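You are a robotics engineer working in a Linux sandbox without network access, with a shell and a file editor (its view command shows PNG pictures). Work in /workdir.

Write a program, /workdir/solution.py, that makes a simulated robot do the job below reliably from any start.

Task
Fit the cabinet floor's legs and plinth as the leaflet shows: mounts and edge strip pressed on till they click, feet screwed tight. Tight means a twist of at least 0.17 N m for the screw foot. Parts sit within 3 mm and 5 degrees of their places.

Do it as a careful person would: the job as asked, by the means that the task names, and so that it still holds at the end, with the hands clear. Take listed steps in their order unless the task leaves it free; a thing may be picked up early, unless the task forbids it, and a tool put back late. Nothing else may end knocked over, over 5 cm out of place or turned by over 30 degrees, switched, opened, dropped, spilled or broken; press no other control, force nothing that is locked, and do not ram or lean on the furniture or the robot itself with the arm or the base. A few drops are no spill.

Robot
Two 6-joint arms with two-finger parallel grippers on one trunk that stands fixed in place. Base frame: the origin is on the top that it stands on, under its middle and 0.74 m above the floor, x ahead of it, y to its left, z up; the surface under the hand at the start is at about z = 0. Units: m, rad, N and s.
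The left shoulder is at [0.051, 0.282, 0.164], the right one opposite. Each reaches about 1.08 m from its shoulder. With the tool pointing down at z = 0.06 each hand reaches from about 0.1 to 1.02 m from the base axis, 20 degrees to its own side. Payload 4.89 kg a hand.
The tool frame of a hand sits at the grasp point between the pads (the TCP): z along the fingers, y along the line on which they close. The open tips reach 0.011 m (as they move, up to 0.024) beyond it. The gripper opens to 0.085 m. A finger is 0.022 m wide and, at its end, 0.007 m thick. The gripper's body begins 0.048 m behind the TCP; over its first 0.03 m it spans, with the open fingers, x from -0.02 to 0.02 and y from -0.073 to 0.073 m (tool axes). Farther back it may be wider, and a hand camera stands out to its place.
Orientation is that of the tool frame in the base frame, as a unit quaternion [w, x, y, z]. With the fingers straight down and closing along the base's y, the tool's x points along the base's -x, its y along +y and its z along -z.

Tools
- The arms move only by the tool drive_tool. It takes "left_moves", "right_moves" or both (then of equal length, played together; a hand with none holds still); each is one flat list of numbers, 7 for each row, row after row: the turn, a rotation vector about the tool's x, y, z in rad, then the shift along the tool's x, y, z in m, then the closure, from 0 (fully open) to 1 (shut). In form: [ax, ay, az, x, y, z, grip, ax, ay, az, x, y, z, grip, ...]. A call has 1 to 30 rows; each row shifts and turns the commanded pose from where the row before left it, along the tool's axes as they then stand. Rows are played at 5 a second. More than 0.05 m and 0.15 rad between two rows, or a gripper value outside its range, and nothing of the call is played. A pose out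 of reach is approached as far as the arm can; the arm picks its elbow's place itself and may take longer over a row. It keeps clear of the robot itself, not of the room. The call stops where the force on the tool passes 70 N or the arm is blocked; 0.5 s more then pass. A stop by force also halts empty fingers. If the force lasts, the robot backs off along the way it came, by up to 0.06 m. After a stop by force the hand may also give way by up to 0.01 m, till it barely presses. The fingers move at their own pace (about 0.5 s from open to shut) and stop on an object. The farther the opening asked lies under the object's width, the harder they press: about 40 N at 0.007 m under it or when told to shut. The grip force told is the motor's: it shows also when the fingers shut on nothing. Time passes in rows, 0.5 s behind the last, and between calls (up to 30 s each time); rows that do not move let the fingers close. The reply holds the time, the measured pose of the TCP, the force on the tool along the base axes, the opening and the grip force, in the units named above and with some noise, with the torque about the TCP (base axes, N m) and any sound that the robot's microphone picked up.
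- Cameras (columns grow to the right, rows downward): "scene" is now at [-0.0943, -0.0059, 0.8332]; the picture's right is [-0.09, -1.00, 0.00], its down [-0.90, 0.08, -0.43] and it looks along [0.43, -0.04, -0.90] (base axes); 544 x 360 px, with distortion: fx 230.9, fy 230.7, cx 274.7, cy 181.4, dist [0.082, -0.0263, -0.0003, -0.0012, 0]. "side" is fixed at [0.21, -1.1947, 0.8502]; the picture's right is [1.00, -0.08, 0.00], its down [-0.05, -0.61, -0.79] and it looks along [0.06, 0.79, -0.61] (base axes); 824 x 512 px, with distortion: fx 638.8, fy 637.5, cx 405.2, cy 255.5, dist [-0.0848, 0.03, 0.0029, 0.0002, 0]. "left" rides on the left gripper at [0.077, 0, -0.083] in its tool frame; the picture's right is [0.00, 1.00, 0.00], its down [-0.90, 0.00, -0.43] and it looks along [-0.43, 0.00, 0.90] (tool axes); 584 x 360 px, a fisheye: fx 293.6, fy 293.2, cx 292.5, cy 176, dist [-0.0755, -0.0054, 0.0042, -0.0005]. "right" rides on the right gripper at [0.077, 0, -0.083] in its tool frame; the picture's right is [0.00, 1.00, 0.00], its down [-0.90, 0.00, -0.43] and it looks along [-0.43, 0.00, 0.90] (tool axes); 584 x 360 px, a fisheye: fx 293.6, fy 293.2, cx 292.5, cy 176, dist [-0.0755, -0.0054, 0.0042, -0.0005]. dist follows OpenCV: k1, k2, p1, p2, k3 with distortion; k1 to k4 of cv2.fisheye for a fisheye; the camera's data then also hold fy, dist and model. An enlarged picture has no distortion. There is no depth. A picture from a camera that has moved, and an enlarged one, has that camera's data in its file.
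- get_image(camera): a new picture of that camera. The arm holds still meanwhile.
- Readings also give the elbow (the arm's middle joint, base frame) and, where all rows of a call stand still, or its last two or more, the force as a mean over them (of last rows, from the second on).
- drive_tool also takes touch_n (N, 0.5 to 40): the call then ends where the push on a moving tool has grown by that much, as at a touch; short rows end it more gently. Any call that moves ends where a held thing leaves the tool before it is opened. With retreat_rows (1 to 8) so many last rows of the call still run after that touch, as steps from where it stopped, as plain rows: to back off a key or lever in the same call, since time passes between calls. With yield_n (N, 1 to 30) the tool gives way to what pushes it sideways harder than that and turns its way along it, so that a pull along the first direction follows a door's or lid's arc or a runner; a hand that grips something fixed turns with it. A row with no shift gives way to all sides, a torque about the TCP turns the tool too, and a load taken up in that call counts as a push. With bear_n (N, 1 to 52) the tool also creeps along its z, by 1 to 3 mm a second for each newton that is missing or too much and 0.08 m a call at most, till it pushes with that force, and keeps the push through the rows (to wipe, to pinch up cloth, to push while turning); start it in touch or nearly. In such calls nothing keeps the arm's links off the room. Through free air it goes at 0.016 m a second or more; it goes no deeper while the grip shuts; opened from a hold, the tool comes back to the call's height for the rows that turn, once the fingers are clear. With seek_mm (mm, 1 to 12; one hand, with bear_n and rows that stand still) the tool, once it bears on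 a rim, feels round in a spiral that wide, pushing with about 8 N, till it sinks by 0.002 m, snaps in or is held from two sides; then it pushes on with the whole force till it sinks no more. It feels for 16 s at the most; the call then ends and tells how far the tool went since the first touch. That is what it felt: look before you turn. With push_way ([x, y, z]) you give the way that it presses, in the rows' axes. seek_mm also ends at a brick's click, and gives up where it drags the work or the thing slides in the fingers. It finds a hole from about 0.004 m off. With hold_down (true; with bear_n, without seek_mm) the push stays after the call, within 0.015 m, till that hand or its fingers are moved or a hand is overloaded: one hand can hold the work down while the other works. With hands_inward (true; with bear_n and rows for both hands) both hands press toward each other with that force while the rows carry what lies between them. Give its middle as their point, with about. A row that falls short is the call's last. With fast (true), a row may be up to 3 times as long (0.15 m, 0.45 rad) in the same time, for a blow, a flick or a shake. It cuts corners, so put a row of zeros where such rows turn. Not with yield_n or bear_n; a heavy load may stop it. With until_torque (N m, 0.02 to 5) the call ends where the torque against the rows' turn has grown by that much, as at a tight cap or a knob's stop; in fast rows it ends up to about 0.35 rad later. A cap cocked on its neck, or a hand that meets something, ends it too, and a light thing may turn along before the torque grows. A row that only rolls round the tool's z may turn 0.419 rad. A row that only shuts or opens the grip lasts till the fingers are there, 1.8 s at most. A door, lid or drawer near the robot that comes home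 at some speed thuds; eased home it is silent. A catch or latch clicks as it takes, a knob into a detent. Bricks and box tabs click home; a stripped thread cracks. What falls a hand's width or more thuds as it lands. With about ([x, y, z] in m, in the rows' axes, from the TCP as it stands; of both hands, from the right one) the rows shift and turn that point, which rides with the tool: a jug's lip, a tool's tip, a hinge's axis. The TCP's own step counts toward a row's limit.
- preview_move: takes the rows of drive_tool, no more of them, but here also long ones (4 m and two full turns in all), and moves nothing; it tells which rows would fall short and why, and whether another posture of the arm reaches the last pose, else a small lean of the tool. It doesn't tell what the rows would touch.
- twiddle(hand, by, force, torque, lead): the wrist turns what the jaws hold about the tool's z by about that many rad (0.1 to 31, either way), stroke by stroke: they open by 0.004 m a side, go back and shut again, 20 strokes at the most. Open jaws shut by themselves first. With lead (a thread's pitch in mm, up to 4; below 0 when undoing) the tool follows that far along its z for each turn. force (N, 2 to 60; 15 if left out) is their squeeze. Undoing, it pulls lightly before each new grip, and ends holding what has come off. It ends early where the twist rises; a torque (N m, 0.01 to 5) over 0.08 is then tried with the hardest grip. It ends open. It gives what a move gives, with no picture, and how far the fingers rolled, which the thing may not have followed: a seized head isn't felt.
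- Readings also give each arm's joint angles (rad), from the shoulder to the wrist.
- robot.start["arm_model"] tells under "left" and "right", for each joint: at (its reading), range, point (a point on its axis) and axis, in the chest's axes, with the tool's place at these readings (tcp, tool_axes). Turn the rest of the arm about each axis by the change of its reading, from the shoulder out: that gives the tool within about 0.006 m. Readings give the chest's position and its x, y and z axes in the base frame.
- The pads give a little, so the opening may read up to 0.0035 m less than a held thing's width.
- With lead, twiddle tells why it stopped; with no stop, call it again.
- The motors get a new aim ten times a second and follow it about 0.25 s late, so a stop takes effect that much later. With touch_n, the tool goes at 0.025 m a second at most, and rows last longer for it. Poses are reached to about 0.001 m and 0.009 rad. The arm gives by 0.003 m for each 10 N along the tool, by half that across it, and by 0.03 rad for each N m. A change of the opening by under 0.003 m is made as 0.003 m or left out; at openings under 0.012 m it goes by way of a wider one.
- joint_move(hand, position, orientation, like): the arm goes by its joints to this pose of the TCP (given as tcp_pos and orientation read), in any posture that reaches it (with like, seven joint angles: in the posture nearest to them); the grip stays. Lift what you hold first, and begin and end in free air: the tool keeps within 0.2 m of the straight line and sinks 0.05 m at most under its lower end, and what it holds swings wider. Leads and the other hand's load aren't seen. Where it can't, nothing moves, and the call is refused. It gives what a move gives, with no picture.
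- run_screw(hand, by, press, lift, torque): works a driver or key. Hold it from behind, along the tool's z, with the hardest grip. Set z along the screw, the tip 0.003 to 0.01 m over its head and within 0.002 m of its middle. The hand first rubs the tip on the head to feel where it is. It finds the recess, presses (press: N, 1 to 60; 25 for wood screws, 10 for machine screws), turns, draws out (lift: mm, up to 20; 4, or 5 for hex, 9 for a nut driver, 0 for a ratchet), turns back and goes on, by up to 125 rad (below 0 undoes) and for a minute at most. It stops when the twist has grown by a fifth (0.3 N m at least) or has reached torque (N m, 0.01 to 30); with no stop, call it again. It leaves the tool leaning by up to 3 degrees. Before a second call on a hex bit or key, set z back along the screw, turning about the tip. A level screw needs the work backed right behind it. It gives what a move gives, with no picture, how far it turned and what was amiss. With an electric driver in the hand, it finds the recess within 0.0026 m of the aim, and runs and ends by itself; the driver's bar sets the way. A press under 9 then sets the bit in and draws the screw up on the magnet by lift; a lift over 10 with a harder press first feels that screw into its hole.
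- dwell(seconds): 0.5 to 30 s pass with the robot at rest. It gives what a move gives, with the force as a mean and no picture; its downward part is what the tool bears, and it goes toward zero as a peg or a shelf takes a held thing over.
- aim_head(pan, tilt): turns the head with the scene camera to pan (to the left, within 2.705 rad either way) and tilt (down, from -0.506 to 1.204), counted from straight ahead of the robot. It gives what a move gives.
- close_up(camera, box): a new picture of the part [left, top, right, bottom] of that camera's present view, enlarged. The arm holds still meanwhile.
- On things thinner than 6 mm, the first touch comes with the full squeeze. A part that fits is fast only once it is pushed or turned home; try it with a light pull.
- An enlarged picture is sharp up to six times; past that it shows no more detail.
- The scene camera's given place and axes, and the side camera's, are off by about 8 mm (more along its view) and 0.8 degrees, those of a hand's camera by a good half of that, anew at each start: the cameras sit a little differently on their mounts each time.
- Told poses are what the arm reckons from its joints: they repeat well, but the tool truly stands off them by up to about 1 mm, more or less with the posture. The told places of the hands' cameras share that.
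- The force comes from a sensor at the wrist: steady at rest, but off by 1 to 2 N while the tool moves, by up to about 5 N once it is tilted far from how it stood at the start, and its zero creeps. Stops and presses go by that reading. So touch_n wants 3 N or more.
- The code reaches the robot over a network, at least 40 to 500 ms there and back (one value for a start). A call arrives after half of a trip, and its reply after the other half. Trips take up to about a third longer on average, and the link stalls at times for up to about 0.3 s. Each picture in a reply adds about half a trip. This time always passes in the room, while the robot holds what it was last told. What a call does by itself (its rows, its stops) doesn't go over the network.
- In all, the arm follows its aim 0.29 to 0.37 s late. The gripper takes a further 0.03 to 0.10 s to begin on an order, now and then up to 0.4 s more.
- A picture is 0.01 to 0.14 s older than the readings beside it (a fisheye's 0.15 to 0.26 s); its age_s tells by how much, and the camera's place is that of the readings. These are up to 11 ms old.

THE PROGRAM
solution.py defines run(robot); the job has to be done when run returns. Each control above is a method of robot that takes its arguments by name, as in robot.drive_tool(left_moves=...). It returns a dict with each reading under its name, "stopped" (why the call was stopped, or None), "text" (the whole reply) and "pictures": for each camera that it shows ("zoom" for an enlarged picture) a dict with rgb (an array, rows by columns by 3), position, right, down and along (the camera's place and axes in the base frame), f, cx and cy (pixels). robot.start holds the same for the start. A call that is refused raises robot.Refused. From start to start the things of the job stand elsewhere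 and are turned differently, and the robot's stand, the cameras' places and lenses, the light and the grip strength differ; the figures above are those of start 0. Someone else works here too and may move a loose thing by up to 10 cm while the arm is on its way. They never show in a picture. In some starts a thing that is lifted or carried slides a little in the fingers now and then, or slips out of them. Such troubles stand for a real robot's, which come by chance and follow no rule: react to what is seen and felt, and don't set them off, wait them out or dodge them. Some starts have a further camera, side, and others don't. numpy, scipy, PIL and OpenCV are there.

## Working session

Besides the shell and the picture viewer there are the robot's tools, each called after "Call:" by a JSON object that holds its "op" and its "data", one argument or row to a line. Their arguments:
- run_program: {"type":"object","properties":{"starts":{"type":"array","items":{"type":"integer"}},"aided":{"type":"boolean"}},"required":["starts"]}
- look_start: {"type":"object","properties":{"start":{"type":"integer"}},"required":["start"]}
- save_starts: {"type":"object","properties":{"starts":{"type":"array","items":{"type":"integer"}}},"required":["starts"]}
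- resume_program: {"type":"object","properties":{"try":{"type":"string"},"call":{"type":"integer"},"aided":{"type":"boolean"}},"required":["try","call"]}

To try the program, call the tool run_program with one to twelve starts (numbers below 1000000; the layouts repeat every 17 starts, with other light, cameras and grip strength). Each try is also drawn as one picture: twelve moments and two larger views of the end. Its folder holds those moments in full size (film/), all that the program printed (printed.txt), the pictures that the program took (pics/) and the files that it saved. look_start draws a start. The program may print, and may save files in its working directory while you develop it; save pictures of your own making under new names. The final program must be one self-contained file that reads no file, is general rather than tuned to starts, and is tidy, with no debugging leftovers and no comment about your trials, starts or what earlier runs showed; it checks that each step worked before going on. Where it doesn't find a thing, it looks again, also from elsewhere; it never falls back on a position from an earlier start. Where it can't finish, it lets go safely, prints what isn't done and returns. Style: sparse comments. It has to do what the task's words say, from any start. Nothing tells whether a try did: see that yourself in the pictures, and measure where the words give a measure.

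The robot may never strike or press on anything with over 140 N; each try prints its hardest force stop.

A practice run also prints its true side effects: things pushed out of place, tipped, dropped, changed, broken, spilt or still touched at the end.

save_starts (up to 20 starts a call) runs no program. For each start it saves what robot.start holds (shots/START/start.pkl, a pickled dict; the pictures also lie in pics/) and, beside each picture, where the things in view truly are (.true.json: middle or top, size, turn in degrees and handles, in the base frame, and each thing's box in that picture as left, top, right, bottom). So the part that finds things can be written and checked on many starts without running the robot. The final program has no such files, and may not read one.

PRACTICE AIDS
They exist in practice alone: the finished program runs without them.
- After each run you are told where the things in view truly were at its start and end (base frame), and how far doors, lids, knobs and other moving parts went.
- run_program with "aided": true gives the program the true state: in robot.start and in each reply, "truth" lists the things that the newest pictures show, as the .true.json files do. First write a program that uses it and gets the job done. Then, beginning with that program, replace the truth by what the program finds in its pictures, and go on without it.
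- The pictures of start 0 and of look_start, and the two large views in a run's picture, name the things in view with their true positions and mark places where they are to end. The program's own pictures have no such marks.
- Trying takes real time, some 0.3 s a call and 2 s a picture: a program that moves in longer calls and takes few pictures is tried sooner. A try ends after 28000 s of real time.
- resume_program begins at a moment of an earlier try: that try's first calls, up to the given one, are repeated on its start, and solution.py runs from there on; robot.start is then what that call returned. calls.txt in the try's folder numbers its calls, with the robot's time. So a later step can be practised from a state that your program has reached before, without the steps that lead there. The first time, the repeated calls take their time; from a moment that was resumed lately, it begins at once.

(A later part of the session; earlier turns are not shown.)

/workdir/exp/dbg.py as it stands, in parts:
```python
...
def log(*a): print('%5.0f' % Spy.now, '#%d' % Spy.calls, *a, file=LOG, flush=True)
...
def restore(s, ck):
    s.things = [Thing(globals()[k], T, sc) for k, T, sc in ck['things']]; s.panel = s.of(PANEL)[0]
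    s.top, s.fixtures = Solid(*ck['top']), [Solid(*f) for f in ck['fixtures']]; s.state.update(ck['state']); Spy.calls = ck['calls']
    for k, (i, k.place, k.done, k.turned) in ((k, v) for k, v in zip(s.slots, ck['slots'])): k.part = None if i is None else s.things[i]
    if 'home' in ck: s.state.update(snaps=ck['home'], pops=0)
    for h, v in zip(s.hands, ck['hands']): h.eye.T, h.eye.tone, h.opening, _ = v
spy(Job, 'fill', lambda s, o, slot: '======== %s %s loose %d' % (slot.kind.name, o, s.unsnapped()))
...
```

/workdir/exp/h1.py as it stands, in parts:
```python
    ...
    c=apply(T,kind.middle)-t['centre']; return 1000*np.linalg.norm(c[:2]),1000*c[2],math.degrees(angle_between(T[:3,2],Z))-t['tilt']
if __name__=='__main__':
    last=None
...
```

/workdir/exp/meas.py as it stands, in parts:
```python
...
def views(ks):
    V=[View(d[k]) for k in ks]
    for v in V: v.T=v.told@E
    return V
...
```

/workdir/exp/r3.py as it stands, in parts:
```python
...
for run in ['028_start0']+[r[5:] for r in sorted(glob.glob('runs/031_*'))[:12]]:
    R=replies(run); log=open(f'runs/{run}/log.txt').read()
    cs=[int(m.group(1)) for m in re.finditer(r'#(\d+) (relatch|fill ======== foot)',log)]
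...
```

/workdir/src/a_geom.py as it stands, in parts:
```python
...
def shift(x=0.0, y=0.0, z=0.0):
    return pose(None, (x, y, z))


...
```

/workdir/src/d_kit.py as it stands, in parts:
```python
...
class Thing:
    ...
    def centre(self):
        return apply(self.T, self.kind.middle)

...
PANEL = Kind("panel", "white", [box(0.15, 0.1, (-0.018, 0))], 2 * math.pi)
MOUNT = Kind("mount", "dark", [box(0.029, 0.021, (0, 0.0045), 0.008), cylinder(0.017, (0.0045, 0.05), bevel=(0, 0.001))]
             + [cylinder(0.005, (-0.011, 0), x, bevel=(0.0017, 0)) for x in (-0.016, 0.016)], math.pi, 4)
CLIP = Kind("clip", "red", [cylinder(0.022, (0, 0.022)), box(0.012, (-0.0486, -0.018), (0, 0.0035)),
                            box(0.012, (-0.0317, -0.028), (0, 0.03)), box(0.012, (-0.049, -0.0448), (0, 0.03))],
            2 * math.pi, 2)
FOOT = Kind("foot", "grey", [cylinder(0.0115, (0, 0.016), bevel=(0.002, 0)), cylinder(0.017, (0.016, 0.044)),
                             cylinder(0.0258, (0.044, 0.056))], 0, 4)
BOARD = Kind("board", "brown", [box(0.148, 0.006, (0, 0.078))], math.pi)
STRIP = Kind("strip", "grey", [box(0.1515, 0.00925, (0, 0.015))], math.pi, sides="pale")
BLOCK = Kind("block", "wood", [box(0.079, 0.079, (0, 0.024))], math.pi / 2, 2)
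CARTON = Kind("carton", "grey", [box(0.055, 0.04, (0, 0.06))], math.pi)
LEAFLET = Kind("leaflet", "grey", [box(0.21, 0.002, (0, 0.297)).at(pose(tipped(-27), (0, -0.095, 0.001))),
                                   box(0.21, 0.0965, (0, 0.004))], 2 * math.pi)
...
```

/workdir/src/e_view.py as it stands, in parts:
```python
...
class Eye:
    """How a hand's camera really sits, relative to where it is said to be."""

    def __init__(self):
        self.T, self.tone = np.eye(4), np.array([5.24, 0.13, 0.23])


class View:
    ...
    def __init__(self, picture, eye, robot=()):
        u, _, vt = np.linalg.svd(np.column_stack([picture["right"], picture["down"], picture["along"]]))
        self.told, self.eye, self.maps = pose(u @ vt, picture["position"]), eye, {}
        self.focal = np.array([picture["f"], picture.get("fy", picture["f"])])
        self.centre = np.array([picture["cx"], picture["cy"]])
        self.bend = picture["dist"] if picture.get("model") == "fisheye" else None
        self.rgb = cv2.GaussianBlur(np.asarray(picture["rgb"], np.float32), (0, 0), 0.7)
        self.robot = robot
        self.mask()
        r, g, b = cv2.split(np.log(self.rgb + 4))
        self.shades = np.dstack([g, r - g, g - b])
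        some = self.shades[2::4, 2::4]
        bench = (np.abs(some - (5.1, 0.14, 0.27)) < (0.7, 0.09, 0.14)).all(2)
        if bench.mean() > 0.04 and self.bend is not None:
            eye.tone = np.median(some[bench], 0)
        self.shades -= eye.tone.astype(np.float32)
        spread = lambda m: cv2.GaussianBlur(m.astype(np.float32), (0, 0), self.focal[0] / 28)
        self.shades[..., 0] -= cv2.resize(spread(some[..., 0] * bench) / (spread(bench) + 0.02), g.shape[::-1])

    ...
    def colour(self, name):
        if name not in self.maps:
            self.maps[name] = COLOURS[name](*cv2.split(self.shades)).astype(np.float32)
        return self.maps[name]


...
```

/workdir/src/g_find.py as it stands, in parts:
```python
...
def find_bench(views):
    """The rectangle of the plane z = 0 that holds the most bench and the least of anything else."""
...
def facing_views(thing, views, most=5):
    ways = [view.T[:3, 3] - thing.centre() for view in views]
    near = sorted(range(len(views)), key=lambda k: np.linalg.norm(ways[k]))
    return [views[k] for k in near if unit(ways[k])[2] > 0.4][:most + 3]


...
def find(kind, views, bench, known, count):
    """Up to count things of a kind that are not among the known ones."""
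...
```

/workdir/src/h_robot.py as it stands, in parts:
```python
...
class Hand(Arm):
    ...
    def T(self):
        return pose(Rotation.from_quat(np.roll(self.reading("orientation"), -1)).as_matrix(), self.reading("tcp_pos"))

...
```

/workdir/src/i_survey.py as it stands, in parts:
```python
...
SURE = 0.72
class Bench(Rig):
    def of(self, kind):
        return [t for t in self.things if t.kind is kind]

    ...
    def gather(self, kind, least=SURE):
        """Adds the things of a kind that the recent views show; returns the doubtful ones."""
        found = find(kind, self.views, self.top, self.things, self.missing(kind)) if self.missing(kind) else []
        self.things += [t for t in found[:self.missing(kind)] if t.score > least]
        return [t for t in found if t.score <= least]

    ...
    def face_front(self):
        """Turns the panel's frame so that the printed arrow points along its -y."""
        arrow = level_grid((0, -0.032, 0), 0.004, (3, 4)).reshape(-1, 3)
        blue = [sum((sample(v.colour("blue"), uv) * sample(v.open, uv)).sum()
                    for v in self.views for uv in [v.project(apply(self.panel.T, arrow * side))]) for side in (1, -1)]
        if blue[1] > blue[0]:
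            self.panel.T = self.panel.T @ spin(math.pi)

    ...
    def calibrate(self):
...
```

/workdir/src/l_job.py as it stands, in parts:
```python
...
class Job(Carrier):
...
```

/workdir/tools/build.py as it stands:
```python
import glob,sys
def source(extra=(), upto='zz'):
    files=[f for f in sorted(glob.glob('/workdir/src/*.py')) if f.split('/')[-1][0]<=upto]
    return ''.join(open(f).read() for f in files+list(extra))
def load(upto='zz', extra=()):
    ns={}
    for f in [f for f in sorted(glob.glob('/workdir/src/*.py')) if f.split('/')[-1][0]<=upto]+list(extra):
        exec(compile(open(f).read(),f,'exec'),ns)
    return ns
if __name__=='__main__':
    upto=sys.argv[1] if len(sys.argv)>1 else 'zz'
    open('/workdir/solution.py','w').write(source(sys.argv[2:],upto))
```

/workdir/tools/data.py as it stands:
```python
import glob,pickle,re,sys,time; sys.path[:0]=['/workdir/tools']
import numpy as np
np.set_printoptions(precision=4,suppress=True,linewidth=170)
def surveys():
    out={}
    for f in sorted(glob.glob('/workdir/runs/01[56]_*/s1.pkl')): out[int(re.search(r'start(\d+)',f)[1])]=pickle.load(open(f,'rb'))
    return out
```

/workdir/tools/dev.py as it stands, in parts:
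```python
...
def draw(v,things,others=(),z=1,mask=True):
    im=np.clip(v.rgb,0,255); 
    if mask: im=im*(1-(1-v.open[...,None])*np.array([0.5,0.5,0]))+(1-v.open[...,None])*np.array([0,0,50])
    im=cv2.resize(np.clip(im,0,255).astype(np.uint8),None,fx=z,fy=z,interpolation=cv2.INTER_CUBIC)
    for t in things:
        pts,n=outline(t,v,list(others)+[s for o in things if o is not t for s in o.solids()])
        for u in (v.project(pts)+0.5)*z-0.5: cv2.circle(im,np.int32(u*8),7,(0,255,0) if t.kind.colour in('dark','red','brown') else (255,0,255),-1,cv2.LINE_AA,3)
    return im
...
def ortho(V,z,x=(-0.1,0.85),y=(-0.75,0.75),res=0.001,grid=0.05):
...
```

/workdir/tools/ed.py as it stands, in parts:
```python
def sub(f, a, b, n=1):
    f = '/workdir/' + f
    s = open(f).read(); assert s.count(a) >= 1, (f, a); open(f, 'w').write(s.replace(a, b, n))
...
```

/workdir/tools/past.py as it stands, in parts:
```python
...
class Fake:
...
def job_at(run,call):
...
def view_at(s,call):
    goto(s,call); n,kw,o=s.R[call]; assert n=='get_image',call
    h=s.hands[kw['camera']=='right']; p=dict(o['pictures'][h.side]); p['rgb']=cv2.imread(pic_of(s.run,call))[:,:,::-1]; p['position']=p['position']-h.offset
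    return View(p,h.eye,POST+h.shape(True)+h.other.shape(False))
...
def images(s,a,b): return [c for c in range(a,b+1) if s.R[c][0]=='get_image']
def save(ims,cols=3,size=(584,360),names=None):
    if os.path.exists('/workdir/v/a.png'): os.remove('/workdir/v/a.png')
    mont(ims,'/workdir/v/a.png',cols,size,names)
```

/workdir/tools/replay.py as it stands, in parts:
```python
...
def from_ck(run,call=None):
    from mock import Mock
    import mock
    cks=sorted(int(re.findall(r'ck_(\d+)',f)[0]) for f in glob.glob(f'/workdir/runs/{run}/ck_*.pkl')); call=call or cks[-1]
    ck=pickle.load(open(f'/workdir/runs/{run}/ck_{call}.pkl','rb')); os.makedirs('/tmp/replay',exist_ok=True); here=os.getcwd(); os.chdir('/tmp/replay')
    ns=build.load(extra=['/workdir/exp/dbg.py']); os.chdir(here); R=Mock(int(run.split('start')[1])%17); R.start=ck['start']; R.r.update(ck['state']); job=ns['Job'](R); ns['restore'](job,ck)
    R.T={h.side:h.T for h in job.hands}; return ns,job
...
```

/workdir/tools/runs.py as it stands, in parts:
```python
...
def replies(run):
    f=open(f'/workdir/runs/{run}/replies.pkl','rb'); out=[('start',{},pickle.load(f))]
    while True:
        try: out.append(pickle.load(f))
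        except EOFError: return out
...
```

View /workdir/v/a.png

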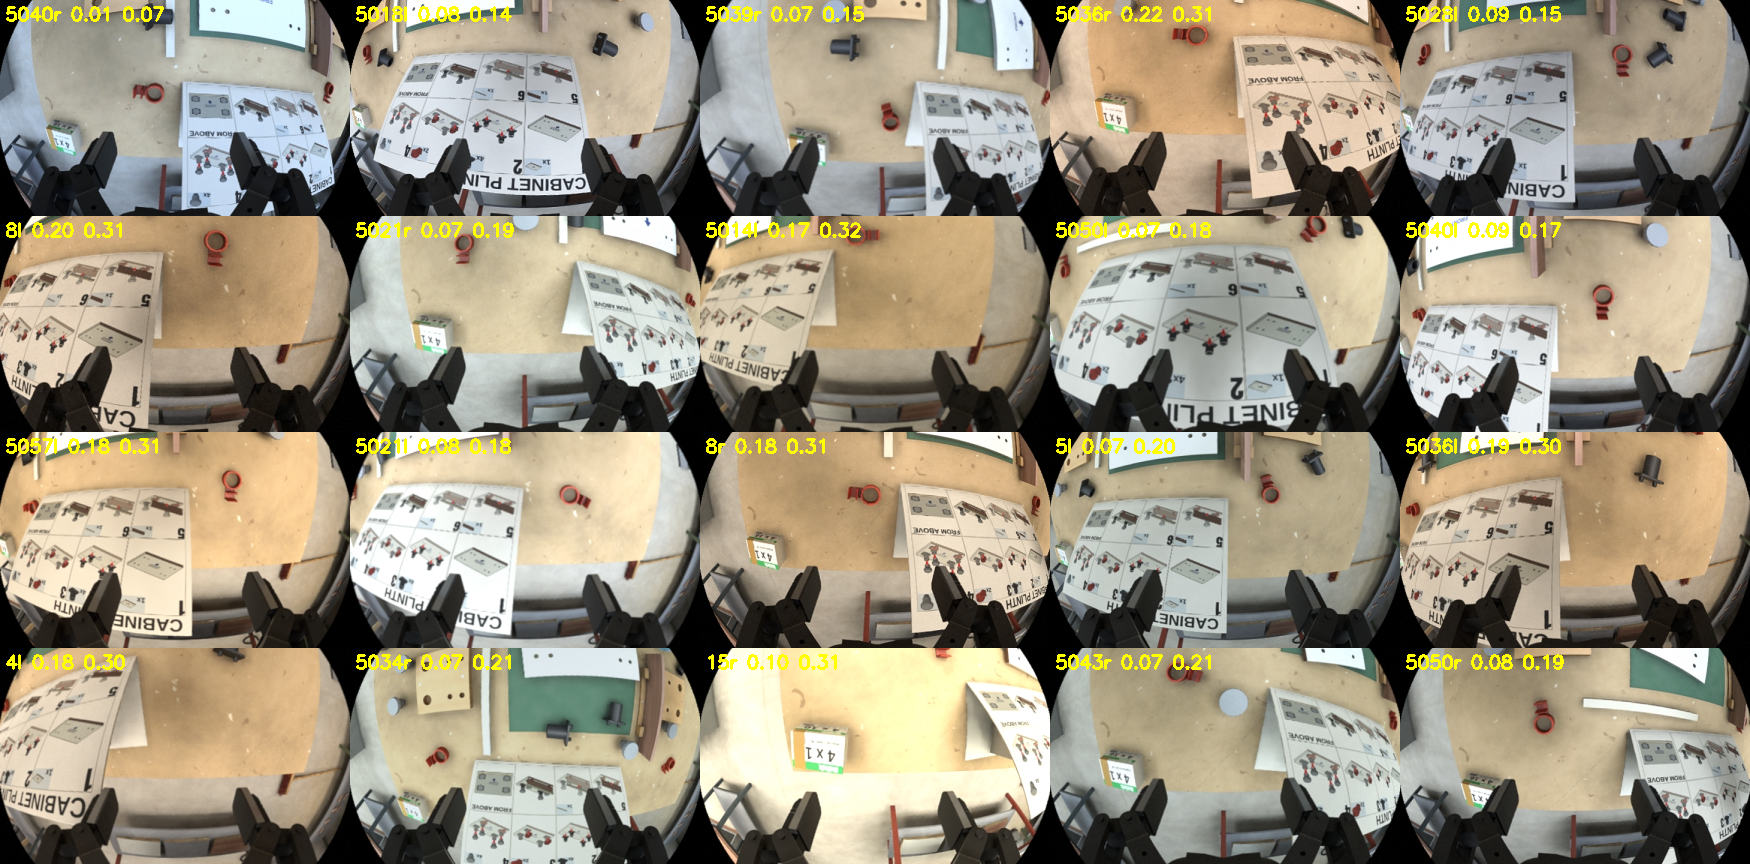

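```bash
cd /workdir && cat tools/ed.py tools/runs.py tools/past.py | head -70; cat > exp/c2.py <<'EOF'
import sys,pickle,glob,re,json; sys.path[:0]=['/workdir/tools']
from dev import *
np.set_printoptions(precision=2,suppress=True,linewidth=170)
print({(s,pickle.load(open(f,'rb'))['pictures'][s].get('model'),np.asarray(pickle.load(open(f,'rb'))['pictures'][s]['rgb']).shape) for f in glob.glob('shots/*/start.pkl') for s in('left','right')})
seen=set(); out=[]
for run in sorted(glob.glob('runs/0[23]*_start*'),reverse=True):
    n=run.split('start')[1]
    if n in seen or not os.path.exists(run+'/log.txt') or 'survey' not in open(run+'/log.txt').read(): continue
    seen.add(n)
    for side in 'left','right':
        fs=sorted(f for f in glob.glob(run+f'/pics/*_{side}.png') if '000_' not in f)[:3]; est=[]
        for f in fs:
            rgb=cv2.GaussianBlur(cv2.imread(f)[...,::-1].astype(np.float32),(0,0),0.7); r,g,b=cv2.split(np.log(rgb+4)); some=np.dstack([g,r-g,g-b])[2::4,2::4]
            lit=some[some[...,0]>4.4]; w=lit[:,1]+lit[:,2]; m=np.median(lit[np.abs(w-np.quantile(w,0.75))<0.05],0)
            ok=(np.abs(some-(5.1,m[1],m[2]+0.03))<(0.7,0.09,0.14)).all(2)
            old=(np.abs(some - (5.1, 0.14, 0.27)) < (0.7, 0.09, 0.14)).all(2)
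            est.append((*m[1:],*np.median(some[ok],0),ok.mean(),*np.median(some[old],0)[1:]))
        e=np.array(est); out.append((np.abs(e[0,:2]-e[:,3:5].mean(0)).max(),n,side,e[0],np.ptp(e[:,:2],axis=0)))
for o in sorted(out,key=lambda o:-o[0])[:8]: print(*o)
print(len(out)); 
for o in sorted(out,key=lambda o:o[3][0])[:5]: print(*o)
EOF
OMP_NUM_THREADS=1 python exp/c2.py
```

```text
def sub(f, a, b, n=1):
    f = '/workdir/' + f
    s = open(f).read(); assert s.count(a) >= 1, (f, a); open(f, 'w').write(s.replace(a, b, n))
def swap(f, name, new, indent='    '):
    """replace a whole def by new text"""
    import re
    f = '/workdir/' + f; s = open(f).read()
    m = re.search(r'^%sdef %s\(.*?(?=^\n*(?:%s\S|\S)(?<!\)))' % (indent, name, indent), s, re.S | re.M)
    lines = s.split('\n'); i = next(k for k, l in enumerate(lines) if l.startswith('%sdef %s(' % (indent, name)))
    j = i + 1
    while j < len(lines) and (not lines[j].strip() or lines[j].startswith(indent + ' ')): j += 1
    while not lines[j - 1].strip(): j -= 1
    if not new.strip(): j += 1
    open(f, 'w').write('\n'.join(lines[:i] + (new.strip('\n').split('\n') if new.strip() else []) + lines[j:]))
import glob,re
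def pic_of(run,call):
    calls=[int(l.split()[0]) for l in open(f'/workdir/runs/{run}/calls.txt') if 'get_image' in l or 'close_up' in l]
    pics=sorted((f for f in glob.glob(f'/workdir/runs/{run}/pics/*.png') if not f.split('/')[-1].startswith('000')),key=lambda f:int(re.findall(r'(\d+)_[a-z]+.png',f)[0]))
    return pics[max(k for k,c in enumerate(calls) if c<=call)]
import pickle
def replies(run):
    f=open(f'/workdir/runs/{run}/replies.pkl','rb'); out=[('start',{},pickle.load(f))]
    while True:
        try: out.append(pickle.load(f))
        except EOFError: return out
def tr(r,*names): return ' '.join('%s(%d,%d,%d y%d t%d)'%(t['name'].split()[1][:2],*[round(1000*v) for v in t['centre']],t['yaw'],t['tilt']) for t in r.get('truth') or [] if any(n in t['name'] for n in names))
"""job_at(run, call): the program's model at the last checkpoint before a call; view_at(job, call): that call's picture."""
import sys,glob,os; sys.path[:0]=['/workdir/tools']
from dev import *
import build as _b; NS=_b.load(); globals().update(NS)
from runs import replies, pic_of
import dev; dev.__dict__.update(NS); KINDS.update({k:NS[v.name.upper()] for k,v in KINDS.items()})
class Fake:
    Refused=Exception
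    def __init__(s,R): s.start=R[0][2]
def job_at(run,call):
    R=replies(run); s=Job(Fake(R)); s.R,s.run=R,run
    cks=[int(f.split('_')[-1][:-4]) for f in glob.glob(f'/workdir/runs/{run}/ck_*.pkl')]
    ck=pickle.load(open(f'/workdir/runs/{run}/ck_{max([c for c in cks if c<=call] or [min(cks)])}.pkl','rb'))
    s.things=[Thing(NS[k],T,sc) for k,T,sc in ck['things']]; s.panel=s.of(PANEL)[0]
    s.top,s.fixtures=Solid(*ck['top']),[Solid(*f) for f in ck['fixtures']]
    for k,(i,k.place,k.done,k.turned) in ((k,v) for k,v in zip(s.slots,ck['slots'])): k.part=None if i is None else s.things[i]
    for h,v in zip(s.hands,ck['hands']): h.eye.T,h.eye.tone,h.opening,_=v
    goto(s,call); return s
def goto(s,call):
    for n,kw,o in s.R[max(1,call-30):call+1]:
        if n!='get_image': s.state.update(o)
def view_at(s,call):
    goto(s,call); n,kw,o=s.R[call]; assert n=='get_image',call
    h=s.hands[kw['camera']=='right']; p=dict(o['pictures'][h.side]); p['rgb']=cv2.imread(pic_of(s.run,call))[:,:,::-1]; p['position']=p['position']-h.offset
    return View(p,h.eye,POST+h.shape(True)+h.other.shape(False))
def truth_at(s,call,kind):
    for c in range(call,0,-1):
        t=[t for t in true_things(s.R[c][2].get('truth') or []) if t.kind is kind]
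        if t: return t
def images(s,a,b): return [c for c in range(a,b+1) if s.R[c][0]=='get_image']
def save(ims,cols=3,size=(584,360),names=None):
    if os.path.exists('/workdir/v/a.png'): os.remove('/workdir/v/a.png')
    mont(ims,'/workdir/v/a.png',cols,size,names)
{('right', 'fisheye', (360, 584, 3)), ('left', 'fisheye', (360, 584, 3))}
0.0991670290629069 15 right [0.   0.28 5.55 0.   0.26 0.28 0.11 0.31] [0.15 0.04]
0.011981884638468443 13 left [0.13 0.25 5.4  0.12 0.25 0.48 0.12 0.25] [0.03 0.03]
0.011874755223592104 4 right [0.17 0.26 5.09 0.17 0.27 0.42 0.17 0.26] [0.01 0.02]
0.011780738830566406 43 left [0.13 0.26 5.17 0.13 0.25 0.45 0.13 0.25] [0.03 0.02]
0.01114201545715332 14 right [0.16 0.28 5.28 0.16 0.28 0.44 0.16 0.28] [0.01 0.02]
0.00973073641459149 9 right [0.13 0.26 5.4  0.13 0.26 0.35 0.13 0.26] [0.01 0.02]
0.009429772694905608 34 right [0.11 0.22 5.31 0.11 0.22 0.43 0.11 0.22] [0.01 0.02]
0.0088016192118327 28 right [0.12 0.28 5.34 0.12 0.28 0.44 0.12 0.28] [0.01 0.02]
64
0.0009419918060302734 39 right [-0.07  0.11  5.21 -0.07  0.11  0.41  0.06  0.19] [0. 0.]
0.0991670290629069 15 right [0.   0.28 5.55 0.   0.26 0.28 0.11 0.31] [0.15 0.04]
0.005524317423502595 13 right [0.07 0.22 5.37 0.07 0.22 0.43 0.07 0.23] [0.01 0.02]
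0.003850221633911133 5 left [0.07 0.2  5.18 0.07 0.2  0.47 0.07 0.2 ] [0.   0.01]
0.004194498062133789 33 left [0.09 0.21 5.35 0.09 0.21 0.46 0.09 0.21] [0.   0.01]
```

```bash
cd /workdir && cat > exp/e1.py <<'EOF'
import sys; sys.path[:0]=['/workdir/tools']
from ed import *
sub('src/e_view.py','''    """How a hand's camera really sits, relative to where it is said to be."""

    def __init__(self):
        self.T, self.tone = np.eye(4), np.array([5.24, 0.13, 0.23])
''','''    """How a hand's camera really sits, relative to where it is said to be, and the tone in which it shows the bench."""

    def __init__(self):
        self.T, self.tone, self.casts = np.eye(4), np.array([5.24, 0.13, 0.23]), []

    def adapt(self, shades):
        """Tells which pixels are bare bench, the warmest large area in the first pictures, and takes their tone."""
        lit = shades[(shades[..., 0] > 4.4) & (shades[..., 0] + shades[..., 1] < 5.54)]
        if len(self.casts) < 7 and len(lit):
            warmth = lit[:, 1] + lit[:, 2]
            self.casts.append(np.median(lit[np.abs(warmth - np.quantile(warmth, 0.75, method="lower")) < 0.05], 0))
        cast = np.median(self.casts or [self.tone], 0)
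        bench = (np.abs(shades - (5.1, cast[1], cast[2] + 0.03)) < (0.7, 0.09, 0.14)).all(2)
        if bench.mean() > 0.04:
            self.tone = np.median(shades[bench], 0)
        return bench
''')
sub('src/e_view.py','''        bench = (np.abs(some - (5.1, 0.14, 0.27)) < (0.7, 0.09, 0.14)).all(2)
        if bench.mean() > 0.04 and self.bend is not None:
            eye.tone = np.median(some[bench], 0)
''','''        bench = eye.adapt(some)
''')
sub('exp/dbg.py','h.eye.T, h.eye.tone, h.opening, _ = v','h.eye.T, h.eye.tone, h.opening, _ = v; h.eye.casts = [h.eye.tone] * 7')
sub('tools/past.py','h.eye.T,h.eye.tone,h.opening,_=v','h.eye.T,h.eye.tone,h.opening,_=v; h.eye.casts=[h.eye.tone]*7')
EOF
python exp/e1.py; cat > exp/c3.py <<'EOF'
import sys; sys.path[:0]=['/workdir/tools']
from past import *
np.set_printoptions(precision=2,suppress=True,linewidth=170)
for run in sys.argv[1:]:
    R=replies(run); s=Job(Fake(R)); s.R,s.run=R,run
    last=min([int(l.split()[1][1:]) for l in open(f'runs/{run}/log.txt') if ' survey ' in l])
    s.views=[view_at(s,c) for c in images(s,1,last-1)]
    print(run,len(s.views),[np.array(h.eye.casts)[:,1:].T for h in s.hands])
    s.top=find_bench(s.views[:4])
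    V=s.views; s.views=V[:4]
    for kind in PANEL,BOARD,LEAFLET: s.gather(kind,0.62)
    s.views=V; s.panel=s.of(PANEL)[0]; s.face_front(); s.calibrate()
    for kind, least in (BLOCK, 0.55), (MOUNT, SURE), (STRIP, SURE), (CLIP, SURE), (FOOT, SURE), (CARTON, 0.5): s.gather(kind, least)
    print(' '.join('%s%d'%(t.kind.name[:2],100*t.score) for t in s.things))
    save([draw(v,s.things) for v in V[:12]],4,(438,270))
EOF
OMP_NUM_THREADS=1 python exp/c3.py 036_start15 037_start39; grep survey runs/036_start15/log.txt | sed 's/([^)]*)//g'
```

```text
036_start15 14 [array([[0.16, 0.16, 0.16, 0.16, 0.16, 0.16, 0.16],
       [0.3 , 0.3 , 0.3 , 0.3 , 0.3 , 0.3 , 0.3 ]], dtype=float32), array([[0.16, 0.16, 0.16, 0.16, 0.16, 0.17, 0.05],
       [0.32, 0.32, 0.33, 0.33, 0.32, 0.33, 0.14]], dtype=float32)]
pa83 bo73 le92 bl74 bl58 mo93 mo86 mo84 mo83 st80 cl87 cl81 fo92 fo87 fo87 fo77 ca68
037_start39 9 [array([[0.14, 0.14, 0.14, 0.14],
       [0.24, 0.25, 0.23, 0.24]], dtype=float32), array([[-0.07, -0.07, -0.07, -0.07, -0.07],
       [ 0.11,  0.11,  0.11,  0.11,  0.11]], dtype=float32)]
pa80 bo75 le93 bl88 bl70 mo89 mo88 mo88 mo84 st80 cl77 cl74 fo92 fo89 fo88 fo82 ca60
   90 #36 survey pa84 bo73 le92 bl74 bl58 mo93 mo86 mo84 mo83 st80 cl87 cl81 fo92 fo86 fo82 fo76 ca64 [22.7s]
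```

```bash
cd /workdir && grep -E "SETBACK|next_move|true_up|relatch|survey|fill|inspect|review|low_side" runs/037_start43/log.txt | cut -c1-260 | head -70
```

```text
  163 #72 survey pa76(212.2,-11.9,11.7) bo77(339.8,211,46) le92(642,30,133.3) bl76(299.7,-333,12.2) mo87(452.5,-4.2,19.3) mo83(484.6,-391.4,19.6) st82(340.1,-210.3,7.5) cl78(405.7,-276.4,12.6) fo89(605.9,336.8,28.7) fo88(358.4,523.1,28.1) fo86(411.1,-367.3,20.
  163 #72 low_side [-0. -1. -0.] [-0.027  0.     1.   ] 
  177 #78 low_side [-0. -1. -0.] [-0.029  0.001  1.   ] 
  203 #90 low_side None [-0. -0.  1.] 
  203 #90 next_move left mount (344.4,290.3,44.0) cost 1.3 w34 lean 0,0 FINAL to (333.0,84.2,20.4) 
  207 #92 inspect err (-0.5,0.3,0.3) yaw -0.1 tilt 0.2/0 
  251 #117 fill ======== mount True loose 0 
  251 #117 next_move left mount (285.2,436.9,20.2) cost 3.4 w34 lean 57,38 FINAL to (314.3,-125.0,21.6) 
  255 #119 inspect err (0.3,-0.2,-0.2) yaw 1.5 tilt 95.4/95 
  259 #121 take SETBACK the fingers met something on the way to a mount
  265 #125 next_move left mount (285.3,436.8,19.8) cost 3.5 w34 lean 42,54 FINAL to (314.3,-125.0,21.6) 
  276 #129 review err (-0.3,-0.2,-0.1) yaw 0.7 tilt 95.3/95 
  276 #129 inspect err (-0.3,-0.2,-0.1) yaw 0.7 tilt 95.3/95 
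  285 #132 take SETBACK the fingers met something on the way to a mount
  287 #133 next_move right mount (452.5,-4.2,19.3) cost 3.5 w34 lean 35,30 detour to (465.2,11.1,11.1) 
  292 #135 inspect err (0.2,0.7,-0.6) yaw -0.3 tilt 97.5/99 
  314 #146 inspect err (-2.4,4.7,-1.3) yaw -0.7 tilt 31.4/24 
  314 #146 next_move right mount (460.6,21.7,27.7) cost 1.4 w34 lean 16,15 FINAL to (314.3,-125.0,21.6) 
  322 #153 inspect err (0.0,0.2,0.4) yaw -0.3 tilt 24.0/24 
  373 #187 fill ======== mount True loose 0 [4.7s]
  373 #187 next_move right mount (484.6,-391.4,19.6) cost 3.9 w34 lean 22,44 detour to (451.1,-94.8,11.1) 
  384 #190 inspect err (0.8,0.3,-0.2) yaw 0.3 tilt 94.8/95 
  421 #213 inspect err (1.5,0.4,-0.4) yaw -0.3 tilt 41.1/40 
  421 #213 next_move left mount (463.5,-101.6,27.6) cost 1.6 w34 lean 26,15 FINAL to (230.3,93.0,21.3) 
  429 #216 inspect err (0.8,0.6,0.0) yaw 0.2 tilt 41.1/40 
  467 #240 fill ======== mount True loose 0 [3.2s]
  467 #240 next_move left mount (284.7,436.8,19.9) cost 3.5 w34 lean 30,33 detour to (451.1,14.8,11.1) 
  472 #242 inspect err (0.3,0.0,-0.0) yaw 0.0 tilt 94.9/95 
  477 #244 take SETBACK the fingers met something on the way to a mount
  479 #245 next_move left mount (285.3,437.0,20.0) cost 3.5 w34 lean 10,53 detour to (530.3,480.0,11.1) 
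  486 #247 inspect err (-0.7,-0.4,-0.4) yaw 0.5 tilt 95.0/95 
  491 #249 take SETBACK the fingers met something on the way to a mount
  493 #250 next_move right mount (284.3,436.6,19.6) cost 3.6 w34 lean 10,53 detour to (465.2,-108.9,11.1) 
  506 #258 inspect err (0.3,-0.3,-0.6) yaw 0.5 tilt 95.3/95 
  512 #261 take SETBACK the fingers met something on the way to a mount
  514 #262 next_move left mount (285.3,436.7,19.4) cost 3.9 w34 lean 10,53 detour to (520.0,490.3,11.1) 
  524 #265 inspect err (-0.9,-0.2,-0.6) yaw 0.7 tilt 95.4/95 
  528 #267 take SETBACK the fingers met something on the way to a mount
  530 #268 next_move left mount (284.1,436.8,19.4) cost 4.0 w34 lean 30,33 detour to (530.3,480.0,11.1) 
  538 #270 inspect err (0.1,-0.0,-0.5) yaw 0.3 tilt 95.3/95 
  542 #272 take SETBACK the fingers met something on the way to a mount
  544 #273 next_move right mount (285.1,437.0,19.5) cost 4.3 w34 lean 32,34 detour to (465.2,11.1,11.1) [2.1s]
  554 #276 inspect err (0.4,0.0,-0.2) yaw 0.1 tilt 95.1/95 
  559 #278 take SETBACK the fingers met something on the way to a mount
  564 #281 next_move right mount (285.4,437.0,19.8) cost 4.2 w34 lean 42,54 FINAL to (210.8,-115.5,21.2) [2.0s]
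  582 #286 review err (-0.0,-0.1,-0.5) yaw -0.4 tilt 96.1/95 
  582 #286 inspect err (-0.0,-0.1,-0.5) yaw -0.4 tilt 96.1/95 
  596 #290 take SETBACK the fingers met something on the way to a mount
  603 #294 next_move left mount (285.0,436.9,19.5) cost 4.6 w58 lean 41,23 detour to (509.7,480.0,11.1) [2.1s]
  613 #297 inspect err (0.3,-0.1,-0.7) yaw 0.1 tilt 95.5/95 
  619 #299 take SETBACK the fingers met something on the way to a mount
  622 #301 next_move left mount (285.3,436.9,19.3) cost 4.7 w58 lean 20,43 detour to (530.3,480.0,11.1) 
  630 #303 inspect err (-0.9,-0.6,-0.7) yaw 0.5 tilt 95.5/95 
  654 #314 inspect err (-0.8,0.2,-0.8) yaw 0.7 tilt 32.0/32 
  654 #314 next_move left mount (519.2,480.2,27.2) cost 1.5 w34 lean 17,15 FINAL to (210.8,-115.5,21.2) 
  657 #316 inspect err (-0.7,0.3,-0.6) yaw 0.7 tilt 32.0/32 
  707 #351 fill ======== mount True loose 0 [21.8s]
  707 #351 next_move left clip (460.2,331.4,14.4) cost 1.7 w44 lean 0,0 FINAL to (229.2,93.5,26.2) 
  711 #353 inspect err (-0.5,-0.6,-0.3) yaw 0.3 tilt 0.6/0 
  743 #371 fill ======== clip True loose 0 
  743 #371 next_move left clip (405.7,-276.4,12.6) cost 3.8 w71 lean 0,0 detour to (391.7,353.2,0.0) 
  751 #374 inspect err (0.3,-0.6,-2.0) yaw 0.5 tilt 0.5/0 
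  775 #387 review err (0.3,-0.1,-11.3) yaw -0.7 tilt 173.6/0 
  775 #387 inspect err (0.3,-0.1,-11.3) yaw -0.7 tilt 173.6/0 
  775 #387 next_move NONE 
  783 #391 review err (0.1,-0.7,-11.1) yaw -0.7 tilt 175.1/0 
  783 #391 next_move NONE 
  789 #394 review err (0.0,-0.7,-10.5) yaw -0.9 tilt 176.9/0 
  789 #394 next_move NONE 
  795 #397 review err (0.1,-1.0,-10.6) yaw -0.8 tilt 177.1/0 
```

View /workdir/runs/037_start43/film.png

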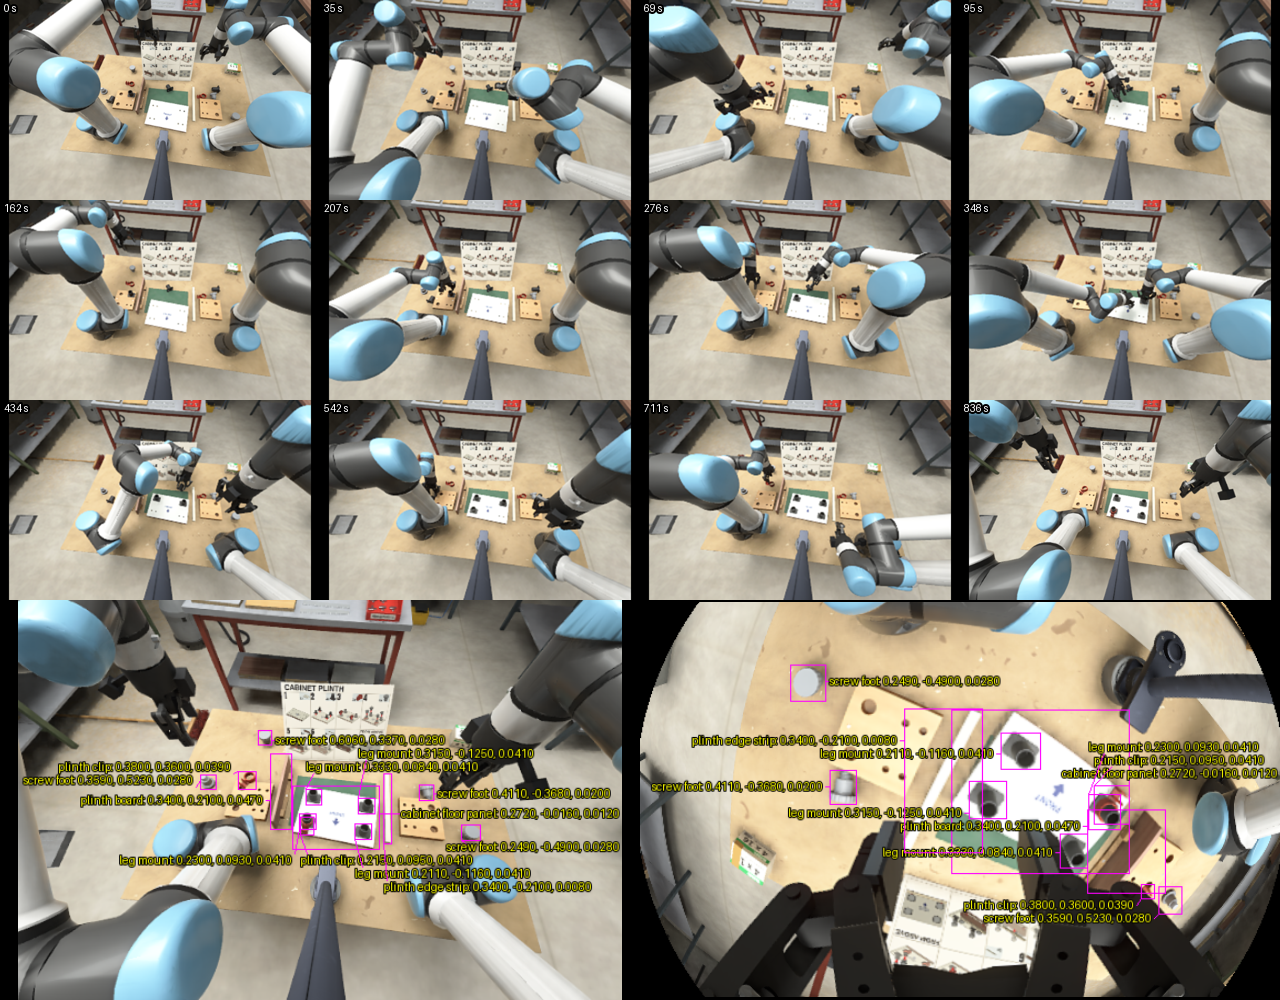

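```bash
cd /workdir && for f in runs/03[167]_start*/log.txt runs/028*/log.txt; do echo -n "$(echo $f | sed 's/runs.//;s/.log.txt//;s/_start/:/') "; grep " survey " $f | grep -oE "(bl|ca|le|bo)[0-9]+" | tr '\n' ' '; echo; done | column -c 200
cat > exp/c4.py <<'EOF'
import sys; sys.path[:0]=['/workdir/tools']
from past import *
np.set_printoptions(precision=3,suppress=True,linewidth=170)
def surveyed(run):
    s=job_at(run,0); R=s.R
    last=min([int(l.split()[1][1:]) for l in open(f'runs/{run}/log.txt') if ' survey ' in l])
    for h in s.hands: h.eye.casts=[]
    s.views=[view_at(s,c) for c in images(s,1,last)]
    return s
if __name__=='__main__':
    s=surveyed(sys.argv[1]); known=s.of(BOARD)+s.of(LEAFLET)
    s.views=s.views[:14]
    P=Thing(PANEL,s.panel.T)
    f=find(BLOCK,s.views,s.top,known,2)
    for t in f: print(t.centre(),t.score,t.backing)
    V=facing_views(Thing(BLOCK,shift(0.33,0.35,0)),s.views)[:4]
    save([draw(v,f) for v in V]+[np.uint8(255*v.colour('wood'))[...,None].repeat(3,2) for v in V],4,(438,270))
EOF
OMP_NUM_THREADS=1 python exp/c4.py 037_start43
```

```text
[ 0.3   -0.333  0.013] 0.8462090465940278 0.0
[0.245 0.333 0.012] 0.4603146229979531 0.0
[ 0.523 -0.113  0.012] 0.44386186573490405 0.23809523809523808bash: column: command not found
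```

View /workdir/v/a.png

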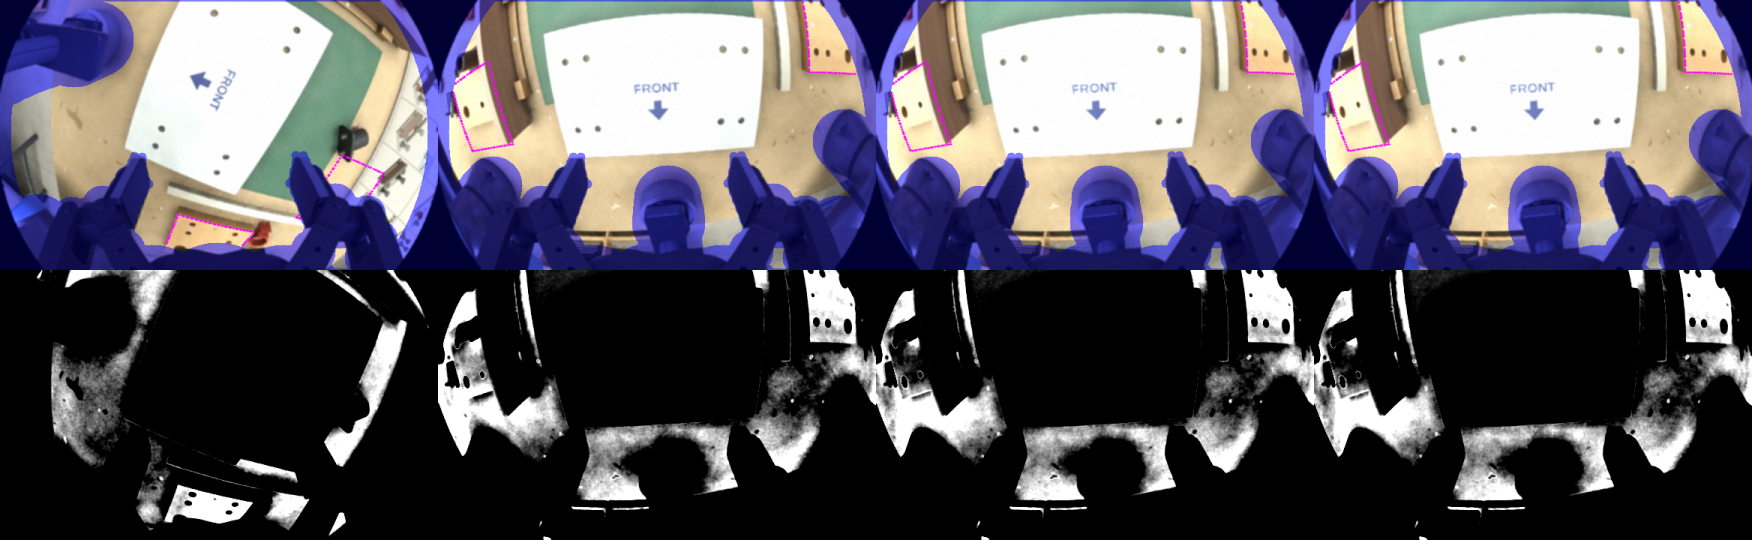

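```bash
cd /workdir && for f in runs/03[167]_start*/log.txt runs/028*/log.txt; do echo -n "$(echo $f | sed 's/runs.//;s/.log.txt//;s/_start/:/') "; grep " survey " $f | grep -oE "(bl|ca)[0-9]+" | tr '\n' ' '; echo -n "| "; done; echo
cat > exp/c5.py <<'EOF'
import sys; sys.path[:0]=['/workdir/tools','/workdir/exp']
from c4 import *
import pickle
seen=set(); out={}
for run in sorted(glob.glob('runs/03[167]_start*')+glob.glob('runs/028_start*'),reverse=True):
    run=run.split('/')[1]; n=int(run.split('start')[1])
    if n in seen or not glob.glob(f'runs/{run}/ck_*'): continue
    seen.add(n); out[n]=run
pickle.dump(out,open('exp/surveys.pkl','wb')); print(out)
ims=[];names=[]
for n in 43,15,9,12,14,16,5,11,1,2,3,7:
    if n not in out: continue
    s=surveyed(out[n]); V=[v for v in s.views if v.T[2,3]>0.4]
    ims.append(ortho(V,0.024,(0.15,0.5),(-0.52,0.52),0.0018,0)); names.append(n)
save(ims,3,(578,195),names)
EOF
OMP_NUM_THREADS=1 python exp/c5.py
```

```text
031:12 bl67 bl64 ca68 | 031:13 bl80 bl72 ca67 | 031:14 bl74 bl72 ca63 | 031:15 bl73 | 031:16 bl63 ca62 | 031:2 bl83 bl72 ca65 | 031:3 bl83 bl78 ca65 | 031:5 bl81 bl60 ca71 | 031:6 bl77 bl74 ca56 | 031:7 bl75 bl71 ca63 | 031:8 bl81 bl71 ca64 | 031:9 bl73 bl73 ca63 | 036:12 bl66 bl63 ca68 | 036:14 bl75 bl72 ca62 | 036:15 bl74 bl58 ca64 | 036:16 bl63 ca62 | 036:18 bl76 bl71 ca64 | 036:2 bl80 bl73 ca65 | 036:27 bl80 bl77 ca59 | 036:28 bl74 bl71 ca68 | 036:3 bl88 bl76 ca65 | 036:6 bl79 bl68 ca56 | 036:7 bl76 bl70 ca63 | 036:9 bl78 bl74 ca63 | 037:23 bl65 bl60 ca57 | 037:33 bl70 bl67 ca69 | 037:34 bl83 bl73 ca70 | 037:35 bl78 bl75 ca63 | 037:36 bl79 bl74 ca65 | 037:37 bl81 bl66 ca82 | 037:38 bl76 bl70 ca62 | 037:39 | 037:40 bl75 bl70 ca59 | 037:41 bl74 bl61 ca58 | 037:42 bl82 bl73 ca61 | 037:43 bl76 ca64 | 028:0 bl86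 bl69 ca67 | 028:1 bl82 bl76 ca63 | 028:10 bl88 bl78 ca62 | 028:11 bl74 bl67 ca64 | 028:2 bl80 bl72 ca65 | 028:4 bl84 bl69 ca60 | 028:6 bl79 bl70 ca56 | 028:9 bl76 bl74 ca60 | 
{43: '037_start43', 42: '037_start42', 41: '037_start41', 40: '037_start40', 38: '037_start38', 37: '037_start37', 36: '037_start36', 35: '037_start35', 34: '037_start34', 33: '037_start33', 23: '037_start23', 9: '036_start9', 7: '036_start7', 6: '036_start6', 3: '036_start3', 28: '036_start28', 27: '036_start27', 2: '036_start2', 18: '036_start18', 16: '036_start16', 15: '036_start15', 14: '036_start14', 12: '036_start12', 8: '031_start8', 5: '031_start5', 13: '031_start13', 4: '028_start4', 11: '028_start11', 10: '028_start10', 1: '028_start1', 0: '028_start0'}
```

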